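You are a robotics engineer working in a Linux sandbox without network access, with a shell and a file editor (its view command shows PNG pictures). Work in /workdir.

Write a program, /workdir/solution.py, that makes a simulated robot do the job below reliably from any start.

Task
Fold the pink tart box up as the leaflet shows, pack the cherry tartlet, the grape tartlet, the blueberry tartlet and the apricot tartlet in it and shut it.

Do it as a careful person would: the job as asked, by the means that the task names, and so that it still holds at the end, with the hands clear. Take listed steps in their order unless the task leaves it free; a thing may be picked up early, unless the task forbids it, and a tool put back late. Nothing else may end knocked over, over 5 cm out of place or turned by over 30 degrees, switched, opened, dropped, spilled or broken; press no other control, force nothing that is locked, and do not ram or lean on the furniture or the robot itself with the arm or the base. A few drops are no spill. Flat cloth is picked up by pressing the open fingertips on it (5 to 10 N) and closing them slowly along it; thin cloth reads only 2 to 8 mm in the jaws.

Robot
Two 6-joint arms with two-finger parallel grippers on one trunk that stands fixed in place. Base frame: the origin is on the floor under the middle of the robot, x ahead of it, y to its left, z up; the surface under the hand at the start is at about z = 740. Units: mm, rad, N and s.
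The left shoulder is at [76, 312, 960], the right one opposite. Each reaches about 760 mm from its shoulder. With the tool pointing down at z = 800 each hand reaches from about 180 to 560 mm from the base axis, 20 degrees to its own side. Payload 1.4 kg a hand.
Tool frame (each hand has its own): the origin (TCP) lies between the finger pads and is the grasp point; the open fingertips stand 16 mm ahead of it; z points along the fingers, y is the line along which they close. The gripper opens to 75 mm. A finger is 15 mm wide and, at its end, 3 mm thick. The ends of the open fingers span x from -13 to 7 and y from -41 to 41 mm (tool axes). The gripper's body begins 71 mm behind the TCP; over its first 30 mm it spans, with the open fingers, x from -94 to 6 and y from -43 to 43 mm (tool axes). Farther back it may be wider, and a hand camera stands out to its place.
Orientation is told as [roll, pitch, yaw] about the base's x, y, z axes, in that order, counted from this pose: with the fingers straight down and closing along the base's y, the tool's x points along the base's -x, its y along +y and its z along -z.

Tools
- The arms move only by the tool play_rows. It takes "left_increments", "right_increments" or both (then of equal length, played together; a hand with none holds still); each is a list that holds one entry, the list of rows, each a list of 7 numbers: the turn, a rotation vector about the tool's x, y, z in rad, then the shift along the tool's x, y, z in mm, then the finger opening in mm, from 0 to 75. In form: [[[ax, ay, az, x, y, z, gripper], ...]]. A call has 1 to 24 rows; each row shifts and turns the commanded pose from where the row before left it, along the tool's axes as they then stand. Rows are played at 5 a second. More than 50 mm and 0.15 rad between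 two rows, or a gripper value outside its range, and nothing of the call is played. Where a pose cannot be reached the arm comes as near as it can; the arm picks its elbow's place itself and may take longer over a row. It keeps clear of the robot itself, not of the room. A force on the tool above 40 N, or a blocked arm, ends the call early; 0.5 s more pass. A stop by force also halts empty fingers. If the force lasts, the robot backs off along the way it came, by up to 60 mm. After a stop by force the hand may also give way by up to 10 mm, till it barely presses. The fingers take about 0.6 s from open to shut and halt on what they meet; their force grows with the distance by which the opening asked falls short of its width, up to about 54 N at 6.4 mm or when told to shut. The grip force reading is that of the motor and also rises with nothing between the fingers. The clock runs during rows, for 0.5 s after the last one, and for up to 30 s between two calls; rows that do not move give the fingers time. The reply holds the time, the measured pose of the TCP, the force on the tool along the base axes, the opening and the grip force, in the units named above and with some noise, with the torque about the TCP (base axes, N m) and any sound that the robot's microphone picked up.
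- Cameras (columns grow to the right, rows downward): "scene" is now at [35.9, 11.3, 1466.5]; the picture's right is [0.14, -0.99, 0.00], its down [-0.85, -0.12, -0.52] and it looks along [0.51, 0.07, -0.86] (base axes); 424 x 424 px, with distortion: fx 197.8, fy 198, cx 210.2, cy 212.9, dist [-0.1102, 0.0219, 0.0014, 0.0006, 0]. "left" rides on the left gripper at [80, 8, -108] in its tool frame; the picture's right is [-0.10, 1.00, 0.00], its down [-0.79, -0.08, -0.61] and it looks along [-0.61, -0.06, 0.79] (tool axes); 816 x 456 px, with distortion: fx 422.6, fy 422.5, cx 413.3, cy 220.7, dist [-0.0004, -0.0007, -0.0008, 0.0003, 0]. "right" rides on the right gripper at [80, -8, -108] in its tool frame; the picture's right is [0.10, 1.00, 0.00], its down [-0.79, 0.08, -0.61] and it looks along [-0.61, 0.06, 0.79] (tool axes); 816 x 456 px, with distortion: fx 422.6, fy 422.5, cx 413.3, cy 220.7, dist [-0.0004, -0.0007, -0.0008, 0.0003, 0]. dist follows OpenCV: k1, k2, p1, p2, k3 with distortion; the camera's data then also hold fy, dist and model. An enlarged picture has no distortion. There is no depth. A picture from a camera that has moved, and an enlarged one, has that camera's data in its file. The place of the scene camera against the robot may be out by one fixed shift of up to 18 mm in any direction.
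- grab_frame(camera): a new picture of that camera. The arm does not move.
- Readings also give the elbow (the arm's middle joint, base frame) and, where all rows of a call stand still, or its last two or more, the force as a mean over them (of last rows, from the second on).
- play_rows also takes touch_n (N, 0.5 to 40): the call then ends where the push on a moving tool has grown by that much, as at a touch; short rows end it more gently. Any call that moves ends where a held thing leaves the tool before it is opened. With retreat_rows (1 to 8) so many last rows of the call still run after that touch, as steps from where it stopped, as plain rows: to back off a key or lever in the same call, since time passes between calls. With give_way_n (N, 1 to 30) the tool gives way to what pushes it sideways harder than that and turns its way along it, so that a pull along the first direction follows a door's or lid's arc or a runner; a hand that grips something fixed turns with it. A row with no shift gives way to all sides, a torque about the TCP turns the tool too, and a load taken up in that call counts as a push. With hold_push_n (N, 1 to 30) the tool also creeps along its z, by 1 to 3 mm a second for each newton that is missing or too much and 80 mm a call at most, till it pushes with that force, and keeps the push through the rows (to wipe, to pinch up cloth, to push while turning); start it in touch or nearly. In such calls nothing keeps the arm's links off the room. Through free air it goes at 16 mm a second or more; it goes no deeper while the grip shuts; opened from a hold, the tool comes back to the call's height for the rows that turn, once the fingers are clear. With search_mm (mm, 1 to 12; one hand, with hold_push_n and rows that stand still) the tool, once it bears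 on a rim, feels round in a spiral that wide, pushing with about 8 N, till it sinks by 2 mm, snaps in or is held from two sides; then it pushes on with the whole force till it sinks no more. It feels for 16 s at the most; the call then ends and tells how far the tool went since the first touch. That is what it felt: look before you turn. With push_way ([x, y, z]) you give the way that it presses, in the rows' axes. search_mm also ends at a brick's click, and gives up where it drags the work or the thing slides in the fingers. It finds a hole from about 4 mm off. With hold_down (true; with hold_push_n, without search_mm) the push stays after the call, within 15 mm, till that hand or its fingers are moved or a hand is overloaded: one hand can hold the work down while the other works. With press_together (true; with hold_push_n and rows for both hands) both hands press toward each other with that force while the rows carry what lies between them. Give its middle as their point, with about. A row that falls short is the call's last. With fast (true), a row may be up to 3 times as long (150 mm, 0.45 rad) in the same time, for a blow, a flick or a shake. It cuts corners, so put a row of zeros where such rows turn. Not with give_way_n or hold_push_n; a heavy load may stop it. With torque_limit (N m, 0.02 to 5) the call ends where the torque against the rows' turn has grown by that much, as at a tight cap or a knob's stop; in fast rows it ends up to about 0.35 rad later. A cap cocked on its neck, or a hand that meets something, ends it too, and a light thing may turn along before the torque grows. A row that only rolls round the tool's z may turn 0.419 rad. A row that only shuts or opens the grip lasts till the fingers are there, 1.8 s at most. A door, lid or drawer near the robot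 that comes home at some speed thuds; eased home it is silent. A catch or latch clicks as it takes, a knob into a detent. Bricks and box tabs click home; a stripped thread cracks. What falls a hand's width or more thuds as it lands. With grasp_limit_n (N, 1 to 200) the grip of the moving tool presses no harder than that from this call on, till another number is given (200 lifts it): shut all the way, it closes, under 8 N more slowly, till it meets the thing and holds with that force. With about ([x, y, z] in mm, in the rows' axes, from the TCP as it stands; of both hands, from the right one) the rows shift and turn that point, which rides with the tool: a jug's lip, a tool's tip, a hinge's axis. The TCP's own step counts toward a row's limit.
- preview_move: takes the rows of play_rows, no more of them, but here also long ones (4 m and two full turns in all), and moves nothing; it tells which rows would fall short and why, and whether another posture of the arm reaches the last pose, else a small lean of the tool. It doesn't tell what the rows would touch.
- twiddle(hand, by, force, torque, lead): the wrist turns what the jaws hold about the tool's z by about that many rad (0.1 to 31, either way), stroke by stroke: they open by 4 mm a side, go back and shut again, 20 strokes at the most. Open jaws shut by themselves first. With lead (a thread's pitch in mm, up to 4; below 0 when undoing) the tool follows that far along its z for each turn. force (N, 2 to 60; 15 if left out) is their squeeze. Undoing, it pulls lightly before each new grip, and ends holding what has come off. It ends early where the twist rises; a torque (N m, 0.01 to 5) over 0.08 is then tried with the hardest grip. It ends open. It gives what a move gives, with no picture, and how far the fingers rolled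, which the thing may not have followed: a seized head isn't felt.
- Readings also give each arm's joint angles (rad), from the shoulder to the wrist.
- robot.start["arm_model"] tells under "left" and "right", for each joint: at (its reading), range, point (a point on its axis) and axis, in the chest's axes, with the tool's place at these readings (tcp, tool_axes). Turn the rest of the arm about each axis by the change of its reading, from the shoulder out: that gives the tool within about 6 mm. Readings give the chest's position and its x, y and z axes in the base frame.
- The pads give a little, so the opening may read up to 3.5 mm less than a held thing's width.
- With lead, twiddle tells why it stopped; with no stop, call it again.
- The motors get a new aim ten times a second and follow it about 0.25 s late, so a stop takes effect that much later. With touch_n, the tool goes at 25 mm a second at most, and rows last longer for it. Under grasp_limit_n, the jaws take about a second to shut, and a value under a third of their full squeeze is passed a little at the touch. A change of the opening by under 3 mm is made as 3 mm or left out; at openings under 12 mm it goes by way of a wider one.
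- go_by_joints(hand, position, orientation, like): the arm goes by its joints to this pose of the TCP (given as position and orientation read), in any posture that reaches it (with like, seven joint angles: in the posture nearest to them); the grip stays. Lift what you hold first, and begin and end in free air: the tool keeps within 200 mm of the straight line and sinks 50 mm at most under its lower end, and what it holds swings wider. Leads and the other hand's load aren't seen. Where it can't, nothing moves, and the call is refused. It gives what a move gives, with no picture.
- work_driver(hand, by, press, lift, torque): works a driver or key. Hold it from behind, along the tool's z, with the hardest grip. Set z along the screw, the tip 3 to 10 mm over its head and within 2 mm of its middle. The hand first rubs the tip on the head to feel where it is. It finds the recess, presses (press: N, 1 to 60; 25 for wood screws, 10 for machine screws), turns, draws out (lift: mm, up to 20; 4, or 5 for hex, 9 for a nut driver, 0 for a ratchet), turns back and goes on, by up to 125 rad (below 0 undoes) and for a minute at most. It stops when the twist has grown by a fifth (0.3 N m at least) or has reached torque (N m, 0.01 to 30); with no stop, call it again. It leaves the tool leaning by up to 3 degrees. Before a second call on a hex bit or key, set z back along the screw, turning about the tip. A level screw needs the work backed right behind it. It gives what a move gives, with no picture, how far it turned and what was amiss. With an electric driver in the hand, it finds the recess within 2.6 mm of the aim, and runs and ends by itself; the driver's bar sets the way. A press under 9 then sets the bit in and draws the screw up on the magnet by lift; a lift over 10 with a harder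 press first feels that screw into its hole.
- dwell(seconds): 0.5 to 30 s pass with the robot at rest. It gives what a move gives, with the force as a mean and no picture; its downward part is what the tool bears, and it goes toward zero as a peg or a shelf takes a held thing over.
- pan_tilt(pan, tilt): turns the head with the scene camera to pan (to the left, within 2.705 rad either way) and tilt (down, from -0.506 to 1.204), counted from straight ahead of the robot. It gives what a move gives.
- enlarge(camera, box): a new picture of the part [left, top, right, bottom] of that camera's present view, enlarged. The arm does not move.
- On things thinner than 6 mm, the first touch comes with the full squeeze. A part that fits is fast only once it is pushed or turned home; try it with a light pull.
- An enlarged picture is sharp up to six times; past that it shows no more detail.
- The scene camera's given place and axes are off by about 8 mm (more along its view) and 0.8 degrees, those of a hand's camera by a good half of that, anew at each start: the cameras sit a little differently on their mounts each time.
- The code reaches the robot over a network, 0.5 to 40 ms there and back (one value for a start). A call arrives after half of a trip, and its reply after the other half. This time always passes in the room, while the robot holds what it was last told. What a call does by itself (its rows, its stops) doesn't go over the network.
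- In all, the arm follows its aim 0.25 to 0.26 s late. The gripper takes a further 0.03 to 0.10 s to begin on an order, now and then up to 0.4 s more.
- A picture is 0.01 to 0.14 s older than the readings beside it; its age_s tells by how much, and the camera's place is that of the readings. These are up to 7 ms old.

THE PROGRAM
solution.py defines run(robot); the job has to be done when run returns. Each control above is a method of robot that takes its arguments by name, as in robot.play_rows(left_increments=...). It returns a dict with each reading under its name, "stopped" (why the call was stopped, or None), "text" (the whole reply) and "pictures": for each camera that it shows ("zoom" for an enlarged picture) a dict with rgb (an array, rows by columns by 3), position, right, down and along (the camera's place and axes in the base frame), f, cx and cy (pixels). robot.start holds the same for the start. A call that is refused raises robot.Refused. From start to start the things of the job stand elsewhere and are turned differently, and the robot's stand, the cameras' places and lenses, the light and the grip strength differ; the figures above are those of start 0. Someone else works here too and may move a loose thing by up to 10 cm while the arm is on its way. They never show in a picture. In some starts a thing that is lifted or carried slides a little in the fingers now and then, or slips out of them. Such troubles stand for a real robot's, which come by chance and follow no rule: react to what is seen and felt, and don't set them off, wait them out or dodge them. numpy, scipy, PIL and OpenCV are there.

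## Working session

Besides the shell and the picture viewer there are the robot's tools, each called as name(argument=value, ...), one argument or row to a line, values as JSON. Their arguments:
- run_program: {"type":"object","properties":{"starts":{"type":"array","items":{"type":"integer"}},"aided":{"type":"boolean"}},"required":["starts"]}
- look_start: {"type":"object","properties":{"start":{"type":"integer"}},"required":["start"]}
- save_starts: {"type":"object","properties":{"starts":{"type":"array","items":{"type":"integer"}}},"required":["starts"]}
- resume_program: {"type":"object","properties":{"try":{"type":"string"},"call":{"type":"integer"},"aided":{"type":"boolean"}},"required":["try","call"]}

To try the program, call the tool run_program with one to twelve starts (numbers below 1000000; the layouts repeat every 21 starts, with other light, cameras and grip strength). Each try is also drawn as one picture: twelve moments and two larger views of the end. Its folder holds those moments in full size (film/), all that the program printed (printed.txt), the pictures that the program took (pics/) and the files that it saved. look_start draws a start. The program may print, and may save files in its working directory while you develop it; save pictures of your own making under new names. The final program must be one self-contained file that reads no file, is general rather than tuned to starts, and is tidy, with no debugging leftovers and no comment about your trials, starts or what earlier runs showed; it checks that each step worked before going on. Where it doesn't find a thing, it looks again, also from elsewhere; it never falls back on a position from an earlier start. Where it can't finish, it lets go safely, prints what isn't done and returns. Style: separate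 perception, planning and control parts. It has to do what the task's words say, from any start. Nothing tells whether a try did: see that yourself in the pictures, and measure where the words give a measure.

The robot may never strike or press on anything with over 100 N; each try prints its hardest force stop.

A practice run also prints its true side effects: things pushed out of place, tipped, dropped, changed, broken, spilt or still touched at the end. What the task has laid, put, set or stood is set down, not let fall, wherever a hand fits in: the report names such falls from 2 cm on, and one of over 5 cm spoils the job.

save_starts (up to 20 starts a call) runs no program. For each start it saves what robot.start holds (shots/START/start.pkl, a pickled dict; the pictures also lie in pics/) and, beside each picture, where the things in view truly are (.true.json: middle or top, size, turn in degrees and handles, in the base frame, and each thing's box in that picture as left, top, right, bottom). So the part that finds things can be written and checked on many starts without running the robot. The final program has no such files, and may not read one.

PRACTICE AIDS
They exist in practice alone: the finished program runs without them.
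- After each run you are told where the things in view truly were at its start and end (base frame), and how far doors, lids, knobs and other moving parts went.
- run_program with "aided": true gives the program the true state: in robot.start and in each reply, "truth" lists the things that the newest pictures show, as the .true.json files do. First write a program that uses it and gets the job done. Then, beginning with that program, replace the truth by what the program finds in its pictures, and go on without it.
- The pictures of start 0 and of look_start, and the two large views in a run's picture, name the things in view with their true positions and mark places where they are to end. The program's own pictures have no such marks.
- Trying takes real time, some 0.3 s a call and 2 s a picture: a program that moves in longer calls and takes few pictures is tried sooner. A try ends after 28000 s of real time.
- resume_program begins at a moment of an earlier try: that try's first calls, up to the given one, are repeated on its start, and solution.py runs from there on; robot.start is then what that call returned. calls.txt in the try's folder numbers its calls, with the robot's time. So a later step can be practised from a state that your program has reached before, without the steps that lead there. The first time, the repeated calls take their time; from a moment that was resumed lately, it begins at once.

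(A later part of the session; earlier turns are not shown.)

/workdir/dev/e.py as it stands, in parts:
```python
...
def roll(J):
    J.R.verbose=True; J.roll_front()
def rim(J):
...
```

run_program(
  starts=[0,1,4,5,6,9],
  aided=true,
)

```text
start 0: the program ran to its end; ended at 412 s after 226 calls; force stops 2, the hardest at 40 N; side effects: tart box is still touched; tart box inner is still touched; picture: runs/064_start0/film.png
truly, at the start (base frame, mm): pink tart box middle [360.0, -191.0, 742.0], turned 180.0 degrees; cherry tartlet middle [362.0, 165.0, 762.0], turned -51.0 degrees; pink tart box inside top [360.0, -193.0, 743.0], turned 180.0 degrees; grape tartlet middle [415.0, 98.0, 762.0], turned -28.0 degrees; blueberry tartlet middle [440.0, 228.0, 762.0], turned -5.0 degrees; apricot tartlet middle [494.0, 160.0, 762.0], turned 18.0 degrees; pink tart box front wall middle [360.0, -80.0, 741.0], turned to 0.0 degrees (shut 90.0, open 0.0); pink tart box right front ear middle [254.0, -79.0, 741.0], turned to 0.0 degrees (shut 90.0, open 0.0); pink tart box wall top middle [360.0, -52.0, 741.0], turned to -0.0 degrees (shut 90.0, open 0.0); pink tart box right side middle [254.0, -191.0, 742.0], turned to -0.0 degrees (shut 90.0, open 0.0); pink tart box inner wall middle [360.0, -25.0, 741.0], turned to -0.0 degrees (shut 90.0, open 0.0); pink tart box left front ear middle [466.0, -79.0, 741.0], turned to 0.0 degrees (shut 90.0, open 0.0); pink tart box left side middle [466.0, -191.0, 742.0], turned to -0.0 degrees (shut 90.0, open 0.0); pink tart box back wall middle [360.0, -303.0, 742.0], turned to -0.0 degrees (shut 90.0, open 0.0); pink tart box right back ear middle [254.0, -302.0, 742.0], turned to -0.0 degrees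 (shut 90.0, open 0.0); pink tart box left back ear middle [466.0, -302.0, 742.0], turned to -0.0 degrees (shut 90.0, open 0.0)
truly, at the end (base frame, mm): pink tart box middle [414.0, -212.0, 741.0], turned 178.0 degrees; cherry tartlet middle [362.0, 165.0, 762.0], turned -51.0 degrees; pink tart box inside top [414.0, -214.0, 743.0], turned 178.0 degrees; grape tartlet middle [412.0, 76.0, 762.0], turned -30.0 degrees; blueberry tartlet middle [440.0, 228.0, 762.0], turned -5.0 degrees; apricot tartlet middle [494.0, 160.0, 762.0], turned 18.0 degrees; pink tart box wall top middle [419.0, -76.0, 758.0], turned to 24.7 degrees (shut 90.0, open 0.0); pink tart box inner wall middle [420.0, -60.0, 780.0], turned to 14.6 degrees (shut 90.0, open 0.0); pink tart box front wall middle [418.0, -102.0, 749.0], turned to 16.9 degrees (shut 90.0, open 0.0); pink tart box back wall middle [411.0, -323.0, 741.0], turned to 0.0 degrees (shut 90.0, open 0.0); pink tart box left front ear middle [476.0, -132.0, 772.0], turned to 92.6 degrees (shut 90.0, open 0.0); pink tart box left side middle [501.0, -215.0, 766.0], turned to 77.3 degrees (shut 90.0, open 0.0); pink tart box right side middle [328.0, -209.0, 766.0], turned to 77.3 degrees (shut 90.0, open 0.0); pink tart box right front ear middle [359.0, -128.0, 772.0], turned to 92.0 degrees (shut 90.0, open 0.0); pink tart box left back ear middle [498.0, -326.0, 765.0], turned to -0.6 degrees (shut 90.0, open 0.0); pink tart box right back ear middle [323.0, -320.0, 765.0], turned to -1.0 degrees (shut 90.0, open 0.0)
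truly, parts that move: pink tart box front wall turns from 90 (shut) to 0 (open) degrees: 0 at the start, -0.4 to 17.5 on the way, 16.9 at the end; pink tart box right front ear turns from 90 (shut) to 0 (open) degrees: 0 at the start, -1.1 to 162.1 on the way, 92 at the end; pink tart box wall top turns from 90 (shut) to 0 (open) degrees: -0 at the start, -0.2 to 37 on the way, 24.7 at the end; pink tart box right side turns from 90 (shut) to 0 (open) degrees: -0 at the start, -0 to 134.6 on the way, 77.3 at the end; pink tart box inner wall turns from 90 (shut) to 0 (open) degrees: -0 at the start, -0.1 to 26.4 on the way, 14.6 at the end; pink tart box left front ear turns from 90 (shut) to 0 (open) degrees: 0 at the start, -0.6 to 162.4 on the way, 92.6 at the end; pink tart box left side turns from 90 (shut) to 0 (open) degrees: -0 at the start, -0 to 134.4 on the way, 77.3 at the end; pink tart box back wall turns from 90 (shut) to 0 (open) degrees: -0 at the start, -0.3 to 0.2 on the way, 0 at the end

start 1: the program ran to its end; ended at 374 s after 203 calls; force stops 1, the hardest at 40 N; side effects: tart box is still touched; tart box inner is still touched; picture: runs/064_start1/film.png
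truly, at the start (base frame, mm): pink tart box middle [460.0, -191.0, 742.0], turned 180.0 degrees; cherry tartlet middle [558.0, 253.0, 762.0], turned 159.0 degrees; grape tartlet middle [478.0, 283.0, 762.0], turned -178.0 degrees; blueberry tartlet middle [523.0, 160.0, 762.0], turned -155.0 degrees; apricot tartlet middle [442.0, 190.0, 762.0], turned -132.0 degrees; pink tart box right front ear middle [354.0, -79.0, 741.0], turned to 0.0 degrees (shut 90.0, open 0.0); pink tart box right side middle [354.0, -191.0, 742.0], turned to -0.0 degrees (shut 90.0, open 0.0); pink tart box wall top middle [460.0, -52.0, 741.0], turned to -0.0 degrees (shut 90.0, open 0.0); pink tart box front wall middle [460.0, -80.0, 741.0], turned to 0.0 degrees (shut 90.0, open 0.0); pink tart box inner wall middle [460.0, -25.0, 741.0], turned to -0.0 degrees (shut 90.0, open 0.0); pink tart box right back ear middle [354.0, -302.0, 742.0], turned to -0.0 degrees (shut 90.0, open 0.0); pink tart box left front ear middle [566.0, -79.0, 741.0], turned to 0.0 degrees (shut 90.0, open 0.0); pink tart box back wall middle [460.0, -303.0, 742.0], turned to -0.0 degrees (shut 90.0, open 0.0); pink tart box left side middle [566.0, -192.0, 742.0], turned to -0.0 degrees (shut 90.0, open 0.0); pastry board middle [500.0, 222.0, 746.0], turned 159.0 degrees; pink tart box right lid wing middle [364.0, -412.0, 741.0], turned to 0.0 degrees (shut 90.0, open 0.0)
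truly, at the end (base frame, mm): pink tart box middle [417.0, -199.0, 741.0], turned 178.0 degrees; pink tart box inside top [416.0, -201.0, 743.0], turned 178.0 degrees; blueberry tartlet middle [523.0, 160.0, 762.0], turned -155.0 degrees; apricot tartlet middle [442.0, 190.0, 762.0], turned -132.0 degrees; pink tart box inner wall middle [423.0, -37.0, 761.0], turned to 24.3 degrees (shut 90.0, open 0.0); pink tart box wall top middle [422.0, -61.0, 747.0], turned to 3.9 degrees (shut 90.0, open 0.0); pink tart box front wall middle [421.0, -88.0, 744.0], turned to 5.4 degrees (shut 90.0, open 0.0); pink tart box back wall middle [412.0, -311.0, 741.0], turned to 0.0 degrees (shut 90.0, open 0.0); pink tart box left side middle [502.0, -203.0, 766.0], turned to 80.0 degrees (shut 90.0, open 0.0); pink tart box right side middle [330.0, -196.0, 766.0], turned to 78.4 degrees (shut 90.0, open 0.0); pink tart box left front ear middle [477.0, -115.0, 771.0], turned to 83.6 degrees (shut 90.0, open 0.0); pink tart box left back ear middle [498.0, -314.0, 766.0], turned to -0.8 degrees (shut 90.0, open 0.0); pink tart box right back ear middle [325.0, -306.0, 765.0], turned to -0.9 degrees (shut 90.0, open 0.0); pink tart box right front ear middle [362.0, -112.0, 771.0], turned to 86.4 degrees (shut 90.0, open 0.0); pink tart box lid middle [407.0, -416.0, 741.0], turned to -0.0 degrees (shut 90.0, open 0.0); pink tart box left lid wing middle [503.0, -424.0, 742.0], turned to 0.0 degrees (shut 90.0, open 0.0)
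truly, parts that move: pink tart box right front ear turns from 90 (shut) to 0 (open) degrees: 0 at the start, -3.6 to 152.5 on the way, 86.4 at the end; pink tart box right side turns from 90 (shut) to 0 (open) degrees: -0 at the start, -0 to 135.9 on the way, 78.4 at the end; pink tart box wall top turns from 90 (shut) to 0 (open) degrees: -0 at the start, -0.4 to 4.4 on the way, 3.9 at the end; pink tart box front wall turns from 90 (shut) to 0 (open) degrees: 0 at the start, -0.1 to 6.2 on the way, 5.4 at the end; pink tart box inner wall turns from 90 (shut) to 0 (open) degrees: -0 at the start, -0 to 38.1 on the way, 24.3 at the end; pink tart box right back ear turns from 90 (shut) to 0 (open) degrees: -0 at the start, -3.6 to -0 on the way, -0.9 at the end; pink tart box left front ear turns from 90 (shut) to 0 (open) degrees: 0 at the start, -3.9 to 148.4 on the way, 83.6 at the end; pink tart box back wall turns from 90 (shut) to 0 (open) degrees: -0 at the start, -0.2 to -0 on the way, 0 at the end

start 4: the program ran to its end; ended at 819 s after 443 calls; force stops 0; side effects: none; picture: runs/064_start4/film.png
truly, at the start (base frame, mm): pink tart box middle [410.0, -241.0, 742.0], turned 180.0 degrees; cherry tartlet middle [407.0, 191.0, 762.0], turned 151.0 degrees; pink tart box inside top [410.0, -243.0, 743.0], turned 180.0 degrees; grape tartlet middle [332.0, 232.0, 762.0], turned 174.0 degrees; blueberry tartlet middle [359.0, 103.0, 762.0], turned -163.0 degrees; apricot tartlet middle [284.0, 145.0, 762.0], turned -140.0 degrees; pastry board middle [345.0, 168.0, 746.0], turned 151.0 degrees; pink tart box right front ear middle [304.0, -129.0, 741.0], turned to 0.0 degrees (shut 90.0, open 0.0); pink tart box right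 side middle [304.0, -241.0, 742.0], turned to -0.0 degrees (shut 90.0, open 0.0); pink tart box front wall middle [410.0, -130.0, 741.0], turned to 0.0 degrees (shut 90.0, open 0.0); pink tart box wall top middle [410.0, -102.0, 741.0], turned to -0.0 degrees (shut 90.0, open 0.0); pink tart box inner wall middle [410.0, -75.0, 741.0], turned to -0.0 degrees (shut 90.0, open 0.0); pink tart box right back ear middle [304.0, -352.0, 742.0], turned to -0.0 degrees (shut 90.0, open 0.0); pink tart box left front ear middle [516.0, -129.0, 741.0], turned to 0.0 degrees (shut 90.0, open 0.0); pink tart box back wall middle [410.0, -353.0, 742.0], turned to -0.0 degrees (shut 90.0, open 0.0); pink tart box left side middle [516.0, -242.0, 742.0], turned to -0.0 degrees (shut 90.0, open 0.0)
truly, at the end (base frame, mm): pink tart box middle [339.0, -183.0, 742.0], turned 156.0 degrees; pink tart box inside top [339.0, -184.0, 743.0], turned 156.0 degrees; blueberry tartlet middle [359.0, 103.0, 762.0], turned -163.0 degrees; apricot tartlet middle [284.0, 145.0, 762.0], turned -140.0 degrees; pink tart box left lid wing middle [337.0, -423.0, 750.0], turned to 27.2 degrees (shut 90.0, open 0.0); pink tart box left side middle [422.0, -219.0, 765.0], turned to 69.3 degrees (shut 90.0, open 0.0); pink tart box left back ear middle [364.0, -287.0, 774.0], turned to 85.4 degrees (shut 90.0, open 0.0); pink tart box left front ear middle [431.0, -130.0, 775.0], turned to 87.0 degrees (shut 90.0, open 0.0); pink tart box inner wall middle [389.0, -68.0, 809.0], turned to 6.9 degrees (shut 90.0, open 0.0); pink tart box front wall middle [381.0, -89.0, 760.0], turned to 49.0 degrees (shut 90.0, open 0.0); pink tart box wall top middle [387.0, -73.0, 782.0], turned to 23.7 degrees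 (shut 90.0, open 0.0); pink tart box lid middle [252.0, -382.0, 741.0], turned to 0.0 degrees (shut 90.0, open 0.0); pink tart box right back ear middle [248.0, -236.0, 773.0], turned to 85.4 degrees (shut 90.0, open 0.0); pink tart box right front ear middle [317.0, -81.0, 774.0], turned to 86.5 degrees (shut 90.0, open 0.0); pink tart box right side middle [258.0, -147.0, 765.0], turned to 72.5 degrees (shut 90.0, open 0.0); pink tart box back wall middle [295.0, -285.0, 742.0], turned to -0.0 degrees (shut 90.0, open 0.0)
truly, parts that move: pink tart box right front ear turns from 90 (shut) to 0 (open) degrees: 0 at the start, -5.1 to 154 on the way, 86.5 at the end; pink tart box right side turns from 90 (shut) to 0 (open) degrees: -0 at the start, -0 to 136.8 on the way, 72.5 at the end; pink tart box front wall turns from 90 (shut) to 0 (open) degrees: 0 at the start, -0.1 to 99.7 on the way, 49 at the end; pink tart box wall top turns from 90 (shut) to 0 (open) degrees: -0 at the start, -0.2 to 48.5 on the way, 23.7 at the end; pink tart box inner wall turns from 90 (shut) to 0 (open) degrees: -0 at the start, -0 to 20.6 on the way, 6.9 at the end; pink tart box right back ear turns from 90 (shut) to 0 (open) degrees: -0 at the start, -5.1 to 151.2 on the way, 85.4 at the end; pink tart box left front ear turns from 90 (shut) to 0 (open) degrees: 0 at the start, -2.1 to 154.3 on the way, 87 at the end; pink tart box back wall turns from 90 (shut) to 0 (open) degrees: -0 at the start, -0.2 to 0.5 on the way, -0 at the end

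start 5: the program ran to its end; ended at 334 s after 191 calls; force stops 2, the hardest at 40 N; side effects: tart box is still touched; picture: runs/064_start5/film.png
truly, at the start (base frame, mm): pink tart box middle [460.0, -291.0, 742.0], turned 180.0 degrees; cherry tartlet middle [388.0, 201.0, 762.0], turned -144.0 degrees; pink tart box inside top [460.0, -293.0, 743.0], turned 180.0 degrees; grape tartlet middle [318.0, 150.0, 762.0], turned -121.0 degrees; blueberry tartlet middle [446.0, 119.0, 762.0], turned -98.0 degrees; apricot tartlet middle [376.0, 69.0, 762.0], turned -75.0 degrees; pastry board middle [382.0, 135.0, 746.0], turned -144.0 degrees; pink tart box right front ear middle [354.0, -179.0, 741.0], turned to 0.0 degrees (shut 90.0, open 0.0); pink tart box right side middle [354.0, -291.0, 742.0], turned to -0.0 degrees (shut 90.0, open 0.0); pink tart box wall top middle [460.0, -152.0, 741.0], turned to -0.0 degrees (shut 90.0, open 0.0); pink tart box front wall middle [460.0, -180.0, 741.0], turned to 0.0 degrees (shut 90.0, open 0.0); pink tart box inner wall middle [460.0, -125.0, 741.0], turned to -0.0 degrees (shut 90.0, open 0.0); pink tart box right back ear middle [354.0, -402.0, 742.0], turned to -0.0 degrees (shut 90.0, open 0.0); pink tart box left front ear middle [566.0, -179.0, 741.0], turned to 0.0 degrees (shut 90.0, open 0.0); pink tart box back wall middle [460.0, -403.0, 742.0], turned to -0.0 degrees (shut 90.0, open 0.0); pink tart box left side middle [566.0, -292.0, 742.0], turned to -0.0 degrees (shut 90.0, open 0.0)
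truly, at the end (base frame, mm): pink tart box middle [398.0, -207.0, 741.0], turned -179.0 degrees; cherry tartlet middle [388.0, 201.0, 762.0], turned -144.0 degrees; pink tart box inside top [398.0, -209.0, 743.0], turned -179.0 degrees; grape tartlet middle [318.0, 150.0, 762.0], turned -121.0 degrees; blueberry tartlet middle [446.0, 119.0, 762.0], turned -98.0 degrees; apricot tartlet middle [376.0, 69.0, 762.0], turned -75.0 degrees; pink tart box inner wall middle [396.0, -42.0, 754.0], turned to 11.3 degrees (shut 90.0, open 0.0); pink tart box wall top middle [396.0, -68.0, 743.0], turned to 11.1 degrees (shut 90.0, open 0.0); pink tart box back wall middle [399.0, -318.0, 741.0], turned to 0.0 degrees (shut 90.0, open 0.0); pink tart box front wall middle [396.0, -96.0, 742.0], turned to 1.1 degrees (shut 90.0, open 0.0); pink tart box left side middle [484.0, -206.0, 766.0], turned to 79.1 degrees (shut 90.0, open 0.0); pink tart box right side middle [311.0, -208.0, 766.0], turned to 77.6 degrees (shut 90.0, open 0.0); pink tart box left back ear middle [486.0, -316.0, 765.0], turned to -1.2 degrees (shut 90.0, open 0.0); pink tart box left front ear middle [454.0, -122.0, 771.0], turned to 87.9 degrees (shut 90.0, open 0.0); pink tart box right back ear middle [312.0, -319.0, 765.0], turned to -1.3 degrees (shut 90.0, open 0.0); pink tart box right front ear middle [339.0, -126.0, 772.0], turned to 92.8 degrees (shut 90.0, open 0.0)
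truly, parts that move: pink tart box right front ear turns from 90 (shut) to 0 (open) degrees: 0 at the start, -1.7 to 163.2 on the way, 92.8 at the end; pink tart box right side turns from 90 (shut) to 0 (open) degrees: -0 at the start, -0 to 135.2 on the way, 77.6 at the end; pink tart box wall top turns from 90 (shut) to 0 (open) degrees: -0 at the start, -0.3 to 18.5 on the way, 11.1 at the end; pink tart box front wall turns from 90 (shut) to 0 (open) degrees: 0 at the start, -0.1 to 1.3 on the way, 1.1 at the end; pink tart box inner wall turns from 90 (shut) to 0 (open) degrees: -0 at the start, -0 to 25.6 on the way, 11.3 at the end; pink tart box right back ear turns from 90 (shut) to 0 (open) degrees: -0 at the start, -1.7 to 0.1 on the way, -1.3 at the end; pink tart box left front ear turns from 90 (shut) to 0 (open) degrees: 0 at the start, -2.4 to 154.9 on the way, 87.9 at the end; pink tart box back wall turns from 90 (shut) to 0 (open) degrees: -0 at the start, -0.1 to 0.4 on the way, 0 at the end

start 6: the program ran to its end; ended at 407 s after 217 calls; force stops 0; side effects: tart box right side is still touched; picture: runs/064_start6/film.png
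truly, at the start (base frame, mm): pink tart box middle [410.0, -92.0, 742.0], turned -180.0 degrees; cherry tartlet middle [359.0, 411.0, 762.0], turned -124.0 degrees; pink tart box inside top [410.0, -94.0, 743.0], turned -180.0 degrees; grape tartlet middle [311.0, 340.0, 762.0], turned -101.0 degrees; blueberry tartlet middle [442.0, 356.0, 762.0], turned -78.0 degrees; apricot tartlet middle [394.0, 284.0, 762.0], turned -55.0 degrees; pink tart box right front ear middle [304.0, 20.0, 741.0], turned to 0.0 degrees (shut 90.0, open 0.0); pink tart box right side middle [304.0, -92.0, 742.0], turned to -0.0 degrees (shut 90.0, open 0.0); pink tart box front wall middle [410.0, 19.0, 741.0], turned to 0.0 degrees (shut 90.0, open 0.0); pink tart box wall top middle [410.0, 47.0, 741.0], turned to -0.0 degrees (shut 90.0, open 0.0); pink tart box inner wall middle [409.0, 74.0, 741.0], turned to -0.0 degrees (shut 90.0, open 0.0); pastry board middle [377.0, 348.0, 746.0], turned -124.0 degrees; pink tart box right back ear middle [304.0, -203.0, 742.0], turned to -0.0 degrees (shut 90.0, open 0.0); pink tart box back wall middle [410.0, -204.0, 742.0], turned to -0.0 degrees (shut 90.0, open 0.0); pink tart box left front ear middle [516.0, 20.0, 741.0], turned to 0.0 degrees (shut 90.0, open 0.0); pink tart box left side middle [516.0, -92.0, 742.0], turned to -0.0 degrees (shut 90.0, open 0.0)
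truly, at the end (base frame, mm): pink tart box middle [421.0, -222.0, 742.0], turned 174.0 degrees; cherry tartlet middle [359.0, 411.0, 762.0], turned -124.0 degrees; pink tart box inside top [421.0, -224.0, 744.0], turned 174.0 degrees; blueberry tartlet middle [442.0, 356.0, 762.0], turned -78.0 degrees; pink tart box right side middle [337.0, -214.0, 767.0], turned to 83.6 degrees (shut 90.0, open 0.0); pink tart box right back ear middle [327.0, -324.0, 766.0], turned to 1.5 degrees (shut 90.0, open 0.0); pink tart box right front ear middle [349.0, -102.0, 768.0], turned to 1.4 degrees (shut 90.0, open 0.0); pink tart box front wall middle [432.0, -112.0, 743.0], turned to 1.0 degrees (shut 90.0, open 0.0); pink tart box back wall middle [410.0, -333.0, 742.0], turned to 0.2 degrees (shut 90.0, open 0.0); pink tart box wall top middle [435.0, -84.0, 745.0], turned to 15.1 degrees (shut 90.0, open 0.0); pink tart box inner wall middle [438.0, -58.0, 754.0], turned to 3.9 degrees (shut 90.0, open 0.0); pink tart box left front ear middle [518.0, -119.0, 767.0], turned to 0.3 degrees (shut 90.0, open 0.0); pink tart box right lid wing middle [304.0, -432.0, 742.0], turned to 0.0 degrees (shut 90.0, open 0.0); pink tart box left side middle [507.0, -231.0, 766.0], turned to 78.7 degrees (shut 90.0, open 0.0); pink tart box left back ear middle [497.0, -341.0, 765.0], turned to -1.1 degrees (shut 90.0, open 0.0); pink tart box lid middle [399.0, -439.0, 742.0], turned to 0.1 degrees (shut 90.0, open 0.0)
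truly, parts that move: pink tart box right front ear turns from 90 (shut) to 0 (open) degrees: 0 at the start, -4.6 to 1.9 on the way, 1.4 at the end; pink tart box right side turns from 90 (shut) to 0 (open) degrees: -0 at the start, -0 to 136.5 on the way, 83.6 at the end; pink tart box front wall turns from 90 (shut) to 0 (open) degrees: 0 at the start, -0.1 to 1.5 on the way, 1 at the end; pink tart box wall top turns from 90 (shut) to 0 (open) degrees: -0 at the start, -0.2 to 25.2 on the way, 15.1 at the end; pink tart box inner wall turns from 90 (shut) to 0 (open) degrees: -0 at the start, -0 to 18.5 on the way, 3.9 at the end; pink tart box right back ear turns from 90 (shut) to 0 (open) degrees: -0 at the start, -4.6 to 3.6 on the way, 1.5 at the end; pink tart box back wall turns from 90 (shut) to 0 (open) degrees: -0 at the start, -1.7 to 0.4 on the way, 0.2 at the end; pink tart box left front ear turns from 90 (shut) to 0 (open) degrees: 0 at the start, -2.6 to 0.3 on the way, 0.3 at the end

start 9: the program ran to its end; ended at 726 s after 417 calls; force stops 0; side effects: cherry tartlet was dropped, not set down; cherry tartlet was let fall 7 cm into its place; picture: runs/064_start9/film.png
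truly, at the start (base frame, mm): pink tart box middle [460.0, -91.0, 742.0], turned 180.0 degrees; cherry tartlet middle [421.0, 183.0, 762.0], turned 53.0 degrees; pink tart box inside top [460.0, -93.0, 743.0], turned 180.0 degrees; grape tartlet middle [473.0, 251.0, 762.0], turned 76.0 degrees; blueberry tartlet middle [342.0, 244.0, 762.0], turned 99.0 degrees; apricot tartlet middle [394.0, 312.0, 762.0], turned 122.0 degrees; pastry board middle [407.0, 248.0, 746.0], turned 53.0 degrees; pink tart box right side middle [354.0, -91.0, 742.0], turned to -0.0 degrees (shut 90.0, open 0.0); pink tart box right front ear middle [354.0, 21.0, 741.0], turned to 0.0 degrees (shut 90.0, open 0.0); pink tart box right back ear middle [354.0, -202.0, 742.0], turned to -0.0 degrees (shut 90.0, open 0.0); pink tart box inner wall middle [460.0, 75.0, 741.0], turned to -0.0 degrees (shut 90.0, open 0.0); pink tart box front wall middle [460.0, 20.0, 741.0], turned to 0.0 degrees (shut 90.0, open 0.0); pink tart box wall top middle [460.0, 48.0, 741.0], turned to -0.0 degrees (shut 90.0, open 0.0); pink tart box back wall middle [460.0, -203.0, 742.0], turned to -0.0 degrees (shut 90.0, open 0.0); pink tart box right lid wing middle [364.0, -312.0, 741.0], turned to 0.0 degrees (shut 90.0, open 0.0); pink tart box left front ear middle [566.0, 21.0, 741.0], turned to 0.0 degrees (shut 90.0, open 0.0)
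truly, at the end (base frame, mm): pink tart box middle [341.0, -318.0, 742.0], turned 163.0 degrees; cherry tartlet middle [413.0, -190.0, 750.0], turned 61.0 degrees; pink tart box inside top [341.0, -319.0, 743.0], turned 163.0 degrees; grape tartlet middle [473.0, 251.0, 762.0], turned 76.0 degrees; blueberry tartlet middle [341.0, 243.0, 762.0], turned 99.0 degrees; apricot tartlet middle [394.0, 312.0, 762.0], turned 122.0 degrees; pink tart box right lid wing middle [214.0, -483.0, 823.0], turned to 98.6 degrees (shut 90.0, open 0.0); pink tart box lid middle [283.0, -510.0, 805.0], turned to -1.9 degrees (shut 90.0, open 0.0); pink tart box lid flap middle [263.0, -578.0, 863.0], turned to 64.1 degrees (shut 90.0, open 0.0); pink tart box right back ear middle [257.0, -382.0, 773.0], turned to 83.7 degrees (shut 90.0, open 0.0); pink tart box left lid wing middle [359.0, -526.0, 823.0], turned to 89.0 degrees (shut 90.0, open 0.0); pink tart box back wall middle [310.0, -421.0, 754.0], turned to 30.2 degrees (shut 90.0, open 0.0); pink tart box right side middle [257.0, -292.0, 765.0], turned to 73.9 degrees (shut 90.0, open 0.0); pink tart box left back ear middle [378.0, -419.0, 774.0], turned to 82.7 degrees (shut 90.0, open 0.0); pink tart box right front ear middle [308.0, -218.0, 773.0], turned to 85.3 degrees (shut 90.0, open 0.0); pink tart box left side middle [427.0, -344.0, 765.0], turned to 70.3 degrees (shut 90.0, open 0.0)
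truly, parts that move: pink tart box right side turns from 90 (shut) to 0 (open) degrees: -0 at the start, -0 to 137.2 on the way, 73.9 at the end; pink tart box right front ear turns from 90 (shut) to 0 (open) degrees: 0 at the start, -5.9 to 151.9 on the way, 85.3 at the end; pink tart box right back ear turns from 90 (shut) to 0 (open) degrees: -0 at the start, -5.9 to 149.5 on the way, 83.7 at the end; pink tart box inner wall turns from 90 (shut) to 0 (open) degrees: -0 at the start, -0.1 to 35.3 on the way, 14.8 at the end; pink tart box front wall turns from 90 (shut) to 0 (open) degrees: 0 at the start, -0.1 to 93.2 on the way, 52.8 at the end; pink tart box wall top turns from 90 (shut) to 0 (open) degrees: -0 at the start, -0.2 to 53 on the way, 25.4 at the end; pink tart box back wall turns from 90 (shut) to 0 (open) degrees: -0 at the start, -0.2 to 84.6 on the way, 30.2 at the end; pink tart box right lid wing turns from 90 (shut) to 0 (open) degrees: 0 at the start, 0 to 168.7 on the way, 98.6 at the end
```

```bash
cd /workdir; for s in 0 1 5 6; do echo "#### $s"; grep -E "^==|FAILED|cut short|touch|plan|END" runs/064_start$s/out.txt | cut -c1-170; done
```

```text
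#### 0
== CP 45 t=69 prep | (422,-188,2)y-1 
   touch 65.5 22.8 -16.4 18.1 
   plan 69 56 0.71 got 55
   touch 67.7 24.1 -20.0 21.8 
   plan 78 55 0.7 got 55
   plan 147 18 0.52 got 20
   plan 161 21 0.39 got 21
   touch 68.8 22.0 -21.0 20.5 
far side: a move was cut short (stopped in row 6 (right hand): the force on the tool passed its limit at 40 N (the readings are from after the stop); the commanded pose i
   touch 68.0 22.8 -20.7 20.7 
   plan 81 54 0.84 got 52
   touch 67.0 26.3 -24.6 23.5 
   plan 100 46 0.84 got 44
   plan 158 21 0.43 got 20
== CP 121 t=227 sides | (416,-188,2)y-2 FS=77 
   touch 68.8 16.6 -15.0 15.1 
   plan 69 60 0.85 got 58
   touch 69.5 16.5 -16.0 15.8 
   plan 69 60 0.85 got 58
   touch 68.8 16.7 -15.6 15.3 
   plan 70 60 0.84 got 58
   touch 67.3 16.6 -14.3 13.7 
   plan 68 59 0.85 got 60
   touch 68.4 17.0 -15.4 15.2 
   plan 72 59 0.84 got 57
== CP 165 t=325 inner | (412,-204,2)y-1 NS=77 FS=77 rim=12 inner=8 
== CP 215 t=394 ears | (415,-207,2)y-2 FS=77 NFE=92 FFE=93 rim=12 inner=8 
FAILED a move was cut short (stopped in row 3 (left hand): the force on the tool passed its limit at 40 N (the readings are from after the stop); the commanded pose is no
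END 226 411.6 (414,-212,1)y-2 NS=77 FS=77 NFE=92 FFE=93 front=17 rim=25 inner=15 
#### 1
== CP 38 t=57 prep | (424,-193,2)y0 
   touch 69.2 22.6 -20.6 21.6 
   plan 67 59 0.66 got 59
   touch 67.7 24.0 -20.9 21.7 
   plan 75 56 0.67 got 55
   touch 64.1 28.8 -24.2 23.2 
   plan 142 15 0.58 got 13
   plan 161 24 0.38 got 24
   touch 66.4 23.5 -21.2 19.9 
   plan 84 52 0.84 got 50
   plan 147 19 0.52 got 20
   plan 161 25 0.38 got 24
== CP 113 t=218 sides | (419,-194,2)y-1 NS=78 FS=80 
   touch 67.1 17.3 -14.3 14.2 
   plan 73 58 0.84 got 55
   touch 67.9 17.3 -15.5 15.0 
   plan 73 58 0.84 got 56
   touch 67.7 17.3 -15.4 14.8 
   plan 73 58 0.85 got 56
== CP 143 t=289 inner | (418,-201,2)y-1 NS=78 FS=79 inner=18 
== CP 193 t=358 ears | (417,-199,2)y-2 NS=78 FS=80 NFE=86 FFE=84 inner=18 
FAILED a move was cut short (stopped in row 3 (left hand): the force on the tool passed its limit at 40 N (the readings are from after the stop); the commanded pose is no
END 203 374.3 (417,-199,1)y-2 NS=78 FS=80 NFE=86 FFE=84 front=5 rim=4 inner=24 
#### 5
== CP 38 t=58 prep | (395,-201,2)y2 
   touch 69.9 22.4 -21.8 22.1 
near side: a move was cut short (stopped in row 4 (right hand): the force on the tool passed its limit at 40 N (the readings are from after the stop); the commanded pose 
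   touch 70.6 22.9 -23.7 23.4 
   plan 69 59 0.64 got 58
   touch 66.2 27.5 -24.6 23.9 
   plan 88 50 0.64 got 49
   plan 152 20 0.48 got 21
   touch 65.2 23.2 -19.3 18.3 
   plan 81 53 0.84 got 52
   touch 64.7 24.9 -21.8 19.7 
   plan 90 49 0.85 got 48
   plan 151 20 0.49 got 20
   plan 161 26 0.38 got 27
== CP 114 t=215 sides | (396,-200,2)y2 NS=78 FS=79 NFE=-1 FFE=-1 FBE=-1 
   touch 68.0 16.7 -15.1 14.5 
   plan 69 59 0.84 got 57
== CP 130 t=250 inner | (396,-205,2)y2 NS=78 FS=79 NFE=-1 FFE=-1 NBE=-1 rim=8 inner=9 
== CP 182 t=319 ears | (398,-207,2)y1 NS=78 FS=79 NFE=93 FFE=88 FBE=-1 rim=8 inner=9 
FAILED a move was cut short (stopped in row 3 (left hand): the force on the tool passed its limit at 40 N (the readings are from after the stop); the commanded pose is no
END 191 334.4 (398,-207,1)y1 NS=78 FS=79 NFE=93 FFE=88 NBE=-1 FBE=-1 front=1 rim=11 inner=11 
#### 6
== CP 38 t=58 prep | (398,-192,2)y-2 
   touch 65.7 22.8 -17.7 18.3 
   plan 67 57 0.68 got 55
   touch 65.0 23.5 -17.7 18.4 
   plan 71 55 0.68 got 56
   touch 67.3 26.4 -23.6 23.9 
   plan 88 50 0.68 got 50
   plan 151 20 0.5 got 20
   plan 161 28 0.34 got 28
   touch 68.0 23.2 -22.1 21.1 
   plan 84 53 0.84 got 52
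   touch 66.7 26.6 -25.4 23.5 
   plan 149 12 0.76 got 11
   plan 161 23 0.38 got 24
== CP 114 t=221 sides | (397,-192,2)y-3 NS=80 FS=80 FFE=-1 FBE=-1 
   touch 68.0 16.5 -15.0 14.2 
   plan 68 60 0.85 got 57
   touch 68.6 16.5 -16.0 14.9 
   plan 68 60 0.85 got 57
   touch 68.0 16.6 -14.6 14.3 
   plan 68 60 0.85 got 57
   touch 65.7 17.4 -13.9 13.0 
   plan 72 57 0.84 got 57
   touch 69.3 17.5 -17.3 16.6 
   plan 76 58 0.85 got 55
== CP 158 t=318 inner | (396,-210,2)y-3 NS=79 FS=79 FFE=-1 rim=18 inner=4 
FAILED the near front ear does not stay in ['exp:2002', 'ears:1971', 'turn_ear:1583']
END 217 406.6 (421,-223,2)y-6 NS=84 FS=79 NFE=1 NBE=2 rim=15 inner=4 
```

```bash
cd /workdir && for s in 0 1 5; do echo "#### $s"; awk '/ears \|/{f=1} f' runs/064_start$s/out.txt | cut -c1-140 | tail -n +2 | head -14; done; echo; echo "### 6";  awk '/inner \|/{f=1} f' runs/064_start6/out.txt | cut -c1-140 | tail -n +2 | head -32
```

```text
#### 0
#217 hold r[-0 -35 0] e[-0 -0 -3] F[2 -0 22] g0/42 | (415,-207,1)y-2 
  look#219 l 0.43 55 err(-3,-7,-0) 
#220 crease_front l[3 207 2] e[3 2 -1] F[-4 0 3] g0/37 | 
#221 crease_front l[4 207 2] e[4 3 -1] F[-5 1 4] g0/37 | 
#222 crease_front l[-2 183 2] e[-2 -3 -1] F[-4 4 6] g0/38 | 
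#223 crease_front l[2 178 2] e[2 11 -0] F[-7 6 7] g0/37 | 
#224 crease_front l[10 162 2] e[10 13 -0] F[-6 8 5] g0/38 | front=3 rim=21 inner=14 
#226 press_again r[-1 -40 0] e[-0 -4 -3] F[-2 -3 24] g0/42 | (414,-212,1)y-2 front=17 rim=25 
#226 crease_front l[13 135 5] e[1 2 -1] F[1 0 -1] g0/0 | 
FAILED a move was cut short (stopped in row 3 (left hand): the force on the tool passed its limit at 40 N (the readings are from after the s
END 226 411.6 (414,-212,1)y-2 NS=77 FS=77 NFE=92 FFE=93 front=17 rim=25 inner=15 
#### 1
#195 hold r[-3 -35 1] e[-3 -0 -2] F[0 -1 23] g0/39 | (417,-199,1)y-2 
  look#197 l 0.48 50 err(-4,-3,-1) 
#198 crease_front l[-1 204 3] e[-1 -1 1] F[-4 2 4] g0/38 | 
#199 crease_front l[-2 203 4] e[-2 -2 1] F[-4 2 5] g0/39 | 
#200 crease_front l[3 198 4] e[3 12 1] F[-6 10 9] g0/39 | 
#201 crease_front l[10 179 4] e[10 11 2] F[-4 12 9] g0/39 | rim=1 inner=20 
#203 press_again r[-2 -36 1] e[-3 -1 -2] F[-0 -1 24] g0/39 | front=5 rim=4 inner=24 
#203 crease_front l[12 169 5] e[1 2 -0] F[0 -0 -0] g0/0 | 
FAILED a move was cut short (stopped in row 3 (left hand): the force on the tool passed its limit at 40 N (the readings are from after the s
END 203 374.3 (417,-199,1)y-2 NS=78 FS=80 NFE=86 FFE=84 front=5 rim=4 inner=24 
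#### 5
#184 hold r[-0 -35 4] e[-0 -0 1] F[0 -1 24] g0/41 | (398,-207,1)y1 
  look#186 l 0.54 68 err(11,5,-0) 
#187 crease_front l[0 207 3] e[0 2 0] F[-5 1 3] g0/40 | (398,-206,1)y1 
#188 crease_front l[2 207 2] e[2 2 -1] F[-3 1 5] g0/40 | 
#189 crease_front l[5 200 2] e[5 13 -0] F[-5 7 7] g0/41 | 
#191 press_again r[1 -38 4] e[0 -1 1] F[-4 -1 23] g0/41 | (398,-207,1)y1 front=1 rim=11 inner=11 
#191 crease_front l[10 181 6] e[-1 1 -1] F[1 -1 -0] g0/0 | 
FAILED a move was cut short (stopped in row 3 (left hand): the force on the tool passed its limit at 40 N (the readings are from after the s
END 191 334.4 (398,-207,1)y1 NS=78 FS=79 NFE=93 FFE=88 NBE=-1 FBE=-1 front=1 rim=11 inner=11 

### 6
#160 grip_side r[-63 -43 14][-113 -43 12] e[-5 2 -2] F[-0 0 2] g50/0 | 
#165 grip_side r[-73 -46 16] e[10 -1 0] F[-1 0 3] g2/53 | (409,-213,2)y-4 NS=86 
  look#167 l 0.57 87 err(4,-6,-1) 
#168 turn_ear l[-118 127 23] e[1 2 -0] F[1 1 1] g0/42 | 
#169 turn_ear l[-111 125 25] e[-0 -0 1] F[-4 3 0] g0/41 | NFE=2 
#170 turn_ear l[-97 126 27] e[-1 -4 3] F[-6 3 1] g0/42 | (418,-217,2)y-6 NS=84 
#171 turn_ear l[-83 127 28] e[-3 -4 3] F[-8 2 2] g0/42 | (427,-221,2)y-8 NS=83 
#172 turn_ear l[-74 125 27] e[-8 -1 0] F[-8 3 2] g0/41 | (434,-226,3)y-9t1 
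#173 turn_ear l[-64 122 28] e[-10 4 -0] F[-10 4 3] g0/41 | (440,-232,3)y-10t1 NS=82 back=-1 
#174 turn_ear l[-54 116 28] e[-9 11 -0] F[-10 9 5] g0/42 | (446,-240,3)y-12t1 rim=17 
#175 turn_ear l[-43 107 28] e[-2 17 -1] F[-11 15 6] g0/42 | (452,-250,4)y-14t1 front=1 rim=15 
#176 turn_ear l[-32 98 28] e[10 20 -1] F[-11 20 9] g0/41 | (455,-262,4)y-16t1 NBE=2 
#178 turn_ear l[-47 104 80] e[-3 -2 1] F[-1 -1 -1] g0/42 | (422,-223,2)y-6t1 NS=83 back=-0 
  look#180 l 0.58 101 err(4,-7,-0) NFE=-0/1 score
#181 turn_ear l[-126 125 20] e[-4 -0 -1] F[1 0 2] g0/42 | (420,-221,2)y-5 
#182 turn_ear l[-115 122 23] e[-2 -3 1] F[-5 4 1] g0/42 | (420,-221,2)y-6 
#183 turn_ear l[-101 128 28] e[-3 -3 4] F[-7 4 1] g0/42 | (426,-225,3)y-7t1 
#184 turn_ear l[-89 129 27] e[-7 -2 2] F[-7 2 1] g0/41 | (434,-229,3)y-9t1 NS=82 
#185 turn_ear l[-75 127 27] e[-8 0 -0] F[-11 4 3] g0/42 | (442,-235,3)y-11t1 
#186 turn_ear l[-67 124 26] e[-12 6 -3] F[-12 7 2] g0/42 | (447,-241,3)y-12t1 back=-1 
#187 turn_ear l[-57 118 26] e[-10 13 -3] F[-12 10 2] g0/42 | (453,-249,3)y-14t1 NS=81 
#188 turn_ear l[-45 110 27] e[-3 19 -3] F[-11 14 4] g0/41 | (458,-259,4)y-16t1 NBE=3 
#189 turn_ear l[-36 101 27] e[6 24 -3] F[-11 20 6] g0/42 | (461,-268,4)y-18t1 NS=82 
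#191 turn_ear l[-49 108 80] e[-4 2 0] F[-1 -1 -2] g0/42 | (419,-221,2)y-5 NS=84 FFE=-0 NBE=2 back=-0 
  look#193 l 0.54 102 err(3,-7,-1) NFE=-0/1 score
#194 turn_ear l[-121 129 21] e[1 3 0] F[0 0 2] g0/42 | 
#195 turn_ear l[-115 128 20] e[-2 3 -2] F[-6 4 1] g0/42 | 
#196 turn_ear l[-101 129 26] e[-3 -2 2] F[-7 4 2] g0/42 | (425,-224,2)y-7 
#197 turn_ear l[-89 129 27] e[-7 -2 1] F[-9 4 1] g0/41 | (433,-228,3)y-9 NS=82 
#198 turn_ear l[-75 127 28] e[-8 1 1] F[-11 5 2] g0/41 | (442,-233,3)y-11t1 NS=81 
#199 turn_ear l[-65 123 26] e[-10 6 -3] F[-11 7 2] g0/42 | (448,-240,3)y-12t1 
#200 turn_ear l[-55 116 25] e[-9 11 -5] F[-11 11 3] g0/42 | (454,-249,3)y-14t1 back=-1 
```

```bash
cd /workdir && for s in 4 9; do echo "#### $s"; awk '/ears \|/{f=1} /== CP.* roll/{print; exit} f' runs/064_start$s/out.txt | cut -c1-150 | grep -vE "^#.*\| $" | sed 's/crease_front/cf/; s/roll_front/rf/' | head -42; done
```

```text
#### 4
== CP 230 t=426 ears | (385,-214,2)y-1 NS=79 FS=79 NFE=87 FFE=88 rim=16 inner=5 
#232 hold r[0 -35 3] e[0 -0 -0] F[0 -2 24] g0/44 | (385,-214,1)y-1 
  look#234 l 0.48 64 err(3,-3,-1) 
#238 cf l[4 172 1] e[4 4 -2] F[-3 7 4] g0/44 | (385,-215,1)y-1 rim=20 inner=8 
#239 cf l[2 148 3] e[2 -1 1] F[-6 8 6] g0/44 | rim=38 inner=17 
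#240 cf l[-2 132 2] e[-2 2 -1] F[-3 9 5] g0/44 | front=11 inner=16 
#243 cf l[-3 83 39] e[-3 -9 -2] F[6 6 -2] g0/43 | (386,-215,1)y-1 NS=78 FS=75 NFE=134 FFE=124 front=96 rim=17 inner=7 
#244 cf l[-2 80 51] e[-2 -13 10] F[5 1 -3] g0/44 | NS=74 FS=70 NFE=139 FFE=129 front=100 
#245 cf l[-2 85 51] e[-2 -7 10] F[4 -2 -2] g0/44 | NFE=104 FFE=101 front=94 
#246 cf l[2 90 43] e[2 -2 2] F[-0 1 2] g0/44 | NFE=90 FFE=91 front=87 
#247 cf l[4 95 37] e[4 3 -4] F[-1 1 2] g0/43 | NFE=88 FFE=88 front=79 
#249 cf l[8 174 96] e[8 -6 6] F[-0 -1 -2] g0/44 | front=49 
#250 let_go r[4 -35 79] e[4 1 1] F[0 1 -2] g0/44 | (385,-215,2)y-1 
  look#251 l 0.65 71 err(3,-2,-1) front=51/49 score
== CP 251 t=455 pre | (385,-215,2)y-1 NS=73 FS=70 NFE=88 FFE=88 front=49 rim=17 inner=7 
#253 hold r[-0 -35 3] e[-0 -0 -0] F[0 -1 23] g0/43 | (385,-215,1)y-1 
  look#255 l 0.59 39 err(3,-2,-1) 
#258 rf l[-1 133 76][-1 150 45] e[-1 1 0] F[-4 3 2] g35/0 | front=51 
#259 rf l[-1 114 81][-1 131 51] e[-1 -2 -1] F[-2 3 3] g35/0 | front=63 
#260 rf l[-2 99 81][-2 115 50] e[-2 0 -3] F[-4 4 2] g35/0 | front=74 rim=18 
#261 rf l[1 85 84][1 102 54] e[1 -1 0] F[-5 3 3] g35/0 | front=82 rim=20 
#262 rf l[2 75 80][2 101 40] e[2 2 -2] F[-4 4 3] g47/0 | NFE=92 FFE=93 front=88 rim=22 inner=8 
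#263 rf l[1 63 77][2 94 36] e[2 -1 -1] F[-4 4 4] g51/1 | NFE=106 FFE=105 front=95 rim=27 inner=10 
#264 rf l[1 58 72][1 95 32] e[1 3 -0] F[-4 5 5] g54/1 | FS=71 NFE=111 FFE=110 front=96 rim=34 inner=13 
#265 rf l[1 53 67][0 96 33] e[1 2 1] F[-2 3 4] g54/1 | FS=73 NFE=117 FFE=117 front=97 rim=42 inner=17 
#266 rf l[1 52 65][1 96 39] e[1 3 7] F[1 4 6] g51/0 | NFE=123 FFE=121 rim=45 inner=18 
#267 rf l[-0 52 63][-1 96 37] e[-0 3 5] F[0 5 11] g51/1 | FS=74 FFE=122 front=98 rim=46 
#268 rf l[-0 51 61][-0 94 42] e[-0 3 11] F[-3 11 15] g47/0 | NFE=125 FFE=124 rim=47 
#269 rf l[-1 51 60][-1 94 41] e[-1 3 10] F[-0 9 20] g47/0 | FS=75 NFE=126 FFE=125 rim=48 inner=19 
#270 retrace l[3 76 80][3 101 41] e[3 2 -1] F[5 -3 -2] g46/0 | FS=74 NFE=88 FFE=88 front=83 rim=32 inner=10 
#271 back_out l[4 123 165][4 147 126] e[4 -1 3] F[0 -1 -2] g46/0 | front=54 rim=25 inner=7 
  look#272 l 0.61 27 err(3,-2,-1) 
== CP 272 t=479 roll | (385,-215,1)y-1 NS=74 FS=74 NFE=88 FFE=88 front=54 rim=25 inner=7 
#### 9
== CP 171 t=313 ears | (408,-216,2)y-2 NS=80 FS=79 NFE=86 FFE=89 FBE=-1 rim=17 
#173 hold r[-1 -36 2] e[-1 -1 -1] F[-0 -1 23] g0/41 | (408,-216,1)y-2 
  look#175 l 0.34 37 err(2,2,-0) 
#179 cf l[4 177 1] e[4 9 -1] F[-6 9 5] g0/42 | rim=18 inner=2 
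#180 cf l[3 146 1] e[3 -4 -1] F[-4 5 3] g0/41 | front=8 rim=34 inner=9 
#181 cf l[0 132 2] e[0 2 -1] F[-3 6 4] g0/42 | front=12 rim=39 inner=11 
#182 cf l[-1 129 2] e[-1 2 -1] F[-4 8 2] g0/42 | front=13 rim=40 
#183 cf l[-0 128 5] e[-0 -1 1] F[5 4 -4] g0/41 | front=15 
#184 cf l[1 119 23] e[1 -8 13] F[6 2 -3] g0/41 | front=39 rim=20 inner=3 
#185 cf l[1 116 26] e[1 -6 6] F[7 0 -5] g0/41 | front=45 
#186 cf l[1 115 25] e[1 -0 -4] F[4 1 -1] g0/42 | rim=19 
#187 cf l[1 114 26] e[1 5 -9] F[1 2 -1] g0/42 | front=46 
#188 cf l[0 103 35] e[0 2 -4] F[-5 5 -0] g0/41 | front=66 
#189 cf l[1 92 43] e[1 -0 1] F[-4 7 2] g0/41 | NFE=88 front=84 
#191 cf l[3 177 93] e[3 -3 3] F[-0 -1 -2] g0/41 | NFE=86 front=48 
#192 let_go r[2 -36 79] e[1 -1 2] F[-1 1 -3] g0/42 | (407,-216,2)y-2 
  look#193 l 0.60 54 err(3,2,-0) front=49/48 score
== CP 193 t=342 pre | (407,-216,2)y-2 NS=80 FS=79 NFE=86 FFE=89 FBE=-1 front=48 rim=19 inner=3 
#195 hold r[0 -37 2] e[0 -2 -1] F[2 0 24] g0/41 | (407,-216,1)y-2 
  look#197 l 0.69 37 err(3,2,-0) 
#200 rf l[-1 137 75][-1 153 44] e[-1 1 1] F[-4 2 2] g35/0 | front=49 
#201 rf l[0 117 80][0 133 49] e[0 -1 -1] F[-5 3 3] g35/0 | (408,-216,1)y-2 front=62 
#202 rf l[-1 97 82][-1 113 51] e[-1 -2 -3] F[-4 4 2] g35/0 | front=75 rim=21 
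#203 rf l[0 85 83][1 102 53] e[1 -1 -1] F[-5 4 2] g35/0 | NFE=88 front=82 rim=22 
#204 rf l[2 75 80][2 100 40] e[2 2 -2] F[-5 4 3] g47/0 | NFE=90 FFE=90 front=88 rim=25 inner=4 
#205 rf l[2 65 76][2 96 35] e[2 1 -2] F[-4 5 4] g51/1 | NFE=97 FFE=96 front=92 rim=33 inner=7 
#206 rf l[2 58 71][1 96 32] e[2 3 -0] F[-4 5 5] g54/1 | (407,-216,1)y-2 NFE=104 FFE=103 front=93 rim=41 inner=10 
#207 rf l[2 54 67][2 97 33] e[2 3 1] F[-2 4 4] g54/1 | NFE=107 FFE=106 rim=50 inner=13 
#208 rf l[2 53 63][1 96 37] e[1 4 6] F[1 6 6] g50/0 | FS=80 FFE=108 rim=53 inner=16 
#209 rf l[1 52 60][0 95 33] e[0 3 2] F[3 4 14] g50/0 | rim=50 inner=26 
#210 rf l[1 52 59][1 96 41] e[1 4 9] F[-4 12 13] g47/0 | NFE=108 inner=29 
#211 rf l[-0 52 56][-0 95 38] e[-0 4 6] F[2 7 18] g47/0 | NS=81 FS=81 rim=47 inner=35 
#212 retrace l[2 75 79][2 100 40] e[2 2 -2] F[5 -2 -2] g46/0 | (408,-216,1)y-2 FS=79 NFE=87 FFE=89 front=77 rim=34 inner=19 
#213 back_out l[1 124 163][1 148 124] e[1 0 1] F[-1 -0 -1] g46/0 | front=53 rim=25 inner=15 
  look#214 l 0.64 37 err(2,2,-0) 
== CP 214 t=365 roll | (408,-216,1)y-2 NS=80 FS=79 NFE=86 FFE=89 front=53 rim=25 inner=15 
```

```bash
cd /workdir && cut -c1-150 runs/049_start12/out.txt | sed 's/crease_front/cf/; s/roll_front/rf/' | head -40
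```

```text
resumed /workdir/runs/048_start12/cp249.pkl
#250 travel r[-2 -34 16] e[-2 1 -0] F[0 -0 2] g0/38 | (400,-194,2)y3 NS=90 FS=86 NFE=86 FFE=84 NBE=-17 FBE=-14 front=47 rim=14 inner=12 
#251 hold r[1 -34 3] e[1 1 -0] F[3 -0 22] g0/38 | (400,-194,1)y3 
  look#253 l 0.58 35 err(5,-4,-1) 
#254 rf l[-1 163 70][-2 180 39] e[-2 3 -4] F[-4 2 2] g35/0 | 
#255 rf l[1 162 72][1 178 41] e[1 2 -2] F[-4 0 3] g35/0 | 
#256 rf l[-1 135 75][-1 152 44] e[-1 1 1] F[-4 2 2] g35/0 | front=50 
#257 rf l[1 116 81][1 133 50] e[1 -1 0] F[-4 3 2] g35/0 | NFE=88 FFE=86 front=63 
#258 rf l[-1 98 83][-1 114 52] e[-1 -1 -1] F[-4 3 2] g35/0 | FFE=88 front=75 rim=16 
#259 rf l[1 85 84][1 102 53] e[1 -1 -0] F[-5 3 2] g35/0 | NFE=89 FFE=89 front=83 rim=17 inner=14 
#260 rf l[1 73 85][1 98 45] e[1 -0 2] F[-5 4 4] g47/1 | front=88 rim=20 inner=16 
#261 rf l[1 64 79][1 95 38] e[1 -0 1] F[-4 4 4] g51/0 | NFE=90 FFE=91 front=90 rim=26 inner=21 
#262 rf l[1 57 71][1 95 31] e[1 2 -1] F[-5 5 5] g54/1 | rim=36 inner=28 
#263 rf l[1 52 60][1 95 27] e[1 2 -5] F[1 -0 1] g54/1 | FFE=93 rim=55 inner=29 
#264 rf l[1 52 54][0 95 29] e[1 3 -3] F[1 -0 1] g50/1 | rim=64 
#265 rf l[1 51 52][1 96 33] e[1 4 2] F[-4 3 6] g48/1 | FFE=94 rim=69 inner=28 
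#266 rf l[-0 51 41][-1 94 29] e[-1 3 -2] F[-4 6 4] g45/0 | FS=89 rim=87 
#267 rf l[-4 46 36][-3 90 28] e[-3 -1 1] F[-4 6 3] g45/0 | rim=90 inner=27 
#268 rf l[-3 46 30][-3 90 26] e[-3 -1 2] F[-4 7 4] g45/2 | FS=90 FFE=90 front=88 rim=97 inner=28 
#269 rf l[-3 50 27][-3 90 26] e[-3 1 6] F[-5 8 5] g40/1 | inner=34 
#270 rf l[-0 50 17][-0 91 18] e[-0 -1 3] F[-5 7 6] g40/3 | inner=43 
#271 rf l[1 50 6][1 90 6] e[1 -1 0] F[-2 1 6] g40/2 | 
squeeze 15 39.3 12.5 (400,-194,1)y2 NS=90 FS=90 NFE=90 FFE=90 NBE=-17 FBE=-14 front=88 rim=97 inner=43  None
squeeze 30 26.7 23.1 (400,-194,1)y2 NS=90 FS=90 NFE=90 FFE=90 NBE=-17 FBE=-14 front=90 rim=95 inner=63  None
squeeze 45 8.6 39.1 (400,-194,1)y2 NS=90 FS=90 NFE=90 FFE=90 NBE=-17 FBE=-14 front=90 rim=70 inner=110  None
squeeze 5 8.6 40.0 (400,-194,1)y2 NS=90 FS=90 NFE=90 FFE=90 NBE=-17 FBE=-14 front=90 rim=70 inner=110 
open (400,-194,1)y2 NS=90 FS=90 NFE=90 FFE=90 NBE=-17 FBE=-14 front=90 rim=77 inner=102 
#277 rf l[4 70 77][5 100 77] e[4 2 -3] F[0 -1 -2] g30/0 | 
#278 let_go r[4 -34 81] e[3 1 3] F[0 2 -1] g0/39 | (400,-194,2)y2 
  look#279 l 0.45 23 err(6,-4,0) 
== CP 279 t=452 roll | (400,-194,2)y2 NS=90 FS=90 NFE=90 FFE=90 NBE=-17 FBE=-14 front=90 rim=78 inner=101 
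END 279 451.6 (400,-194,2)y2 NS=90 FS=90 NFE=90 FFE=90 NBE=-17 FBE=-14 front=90 rim=78 inner=101 
```

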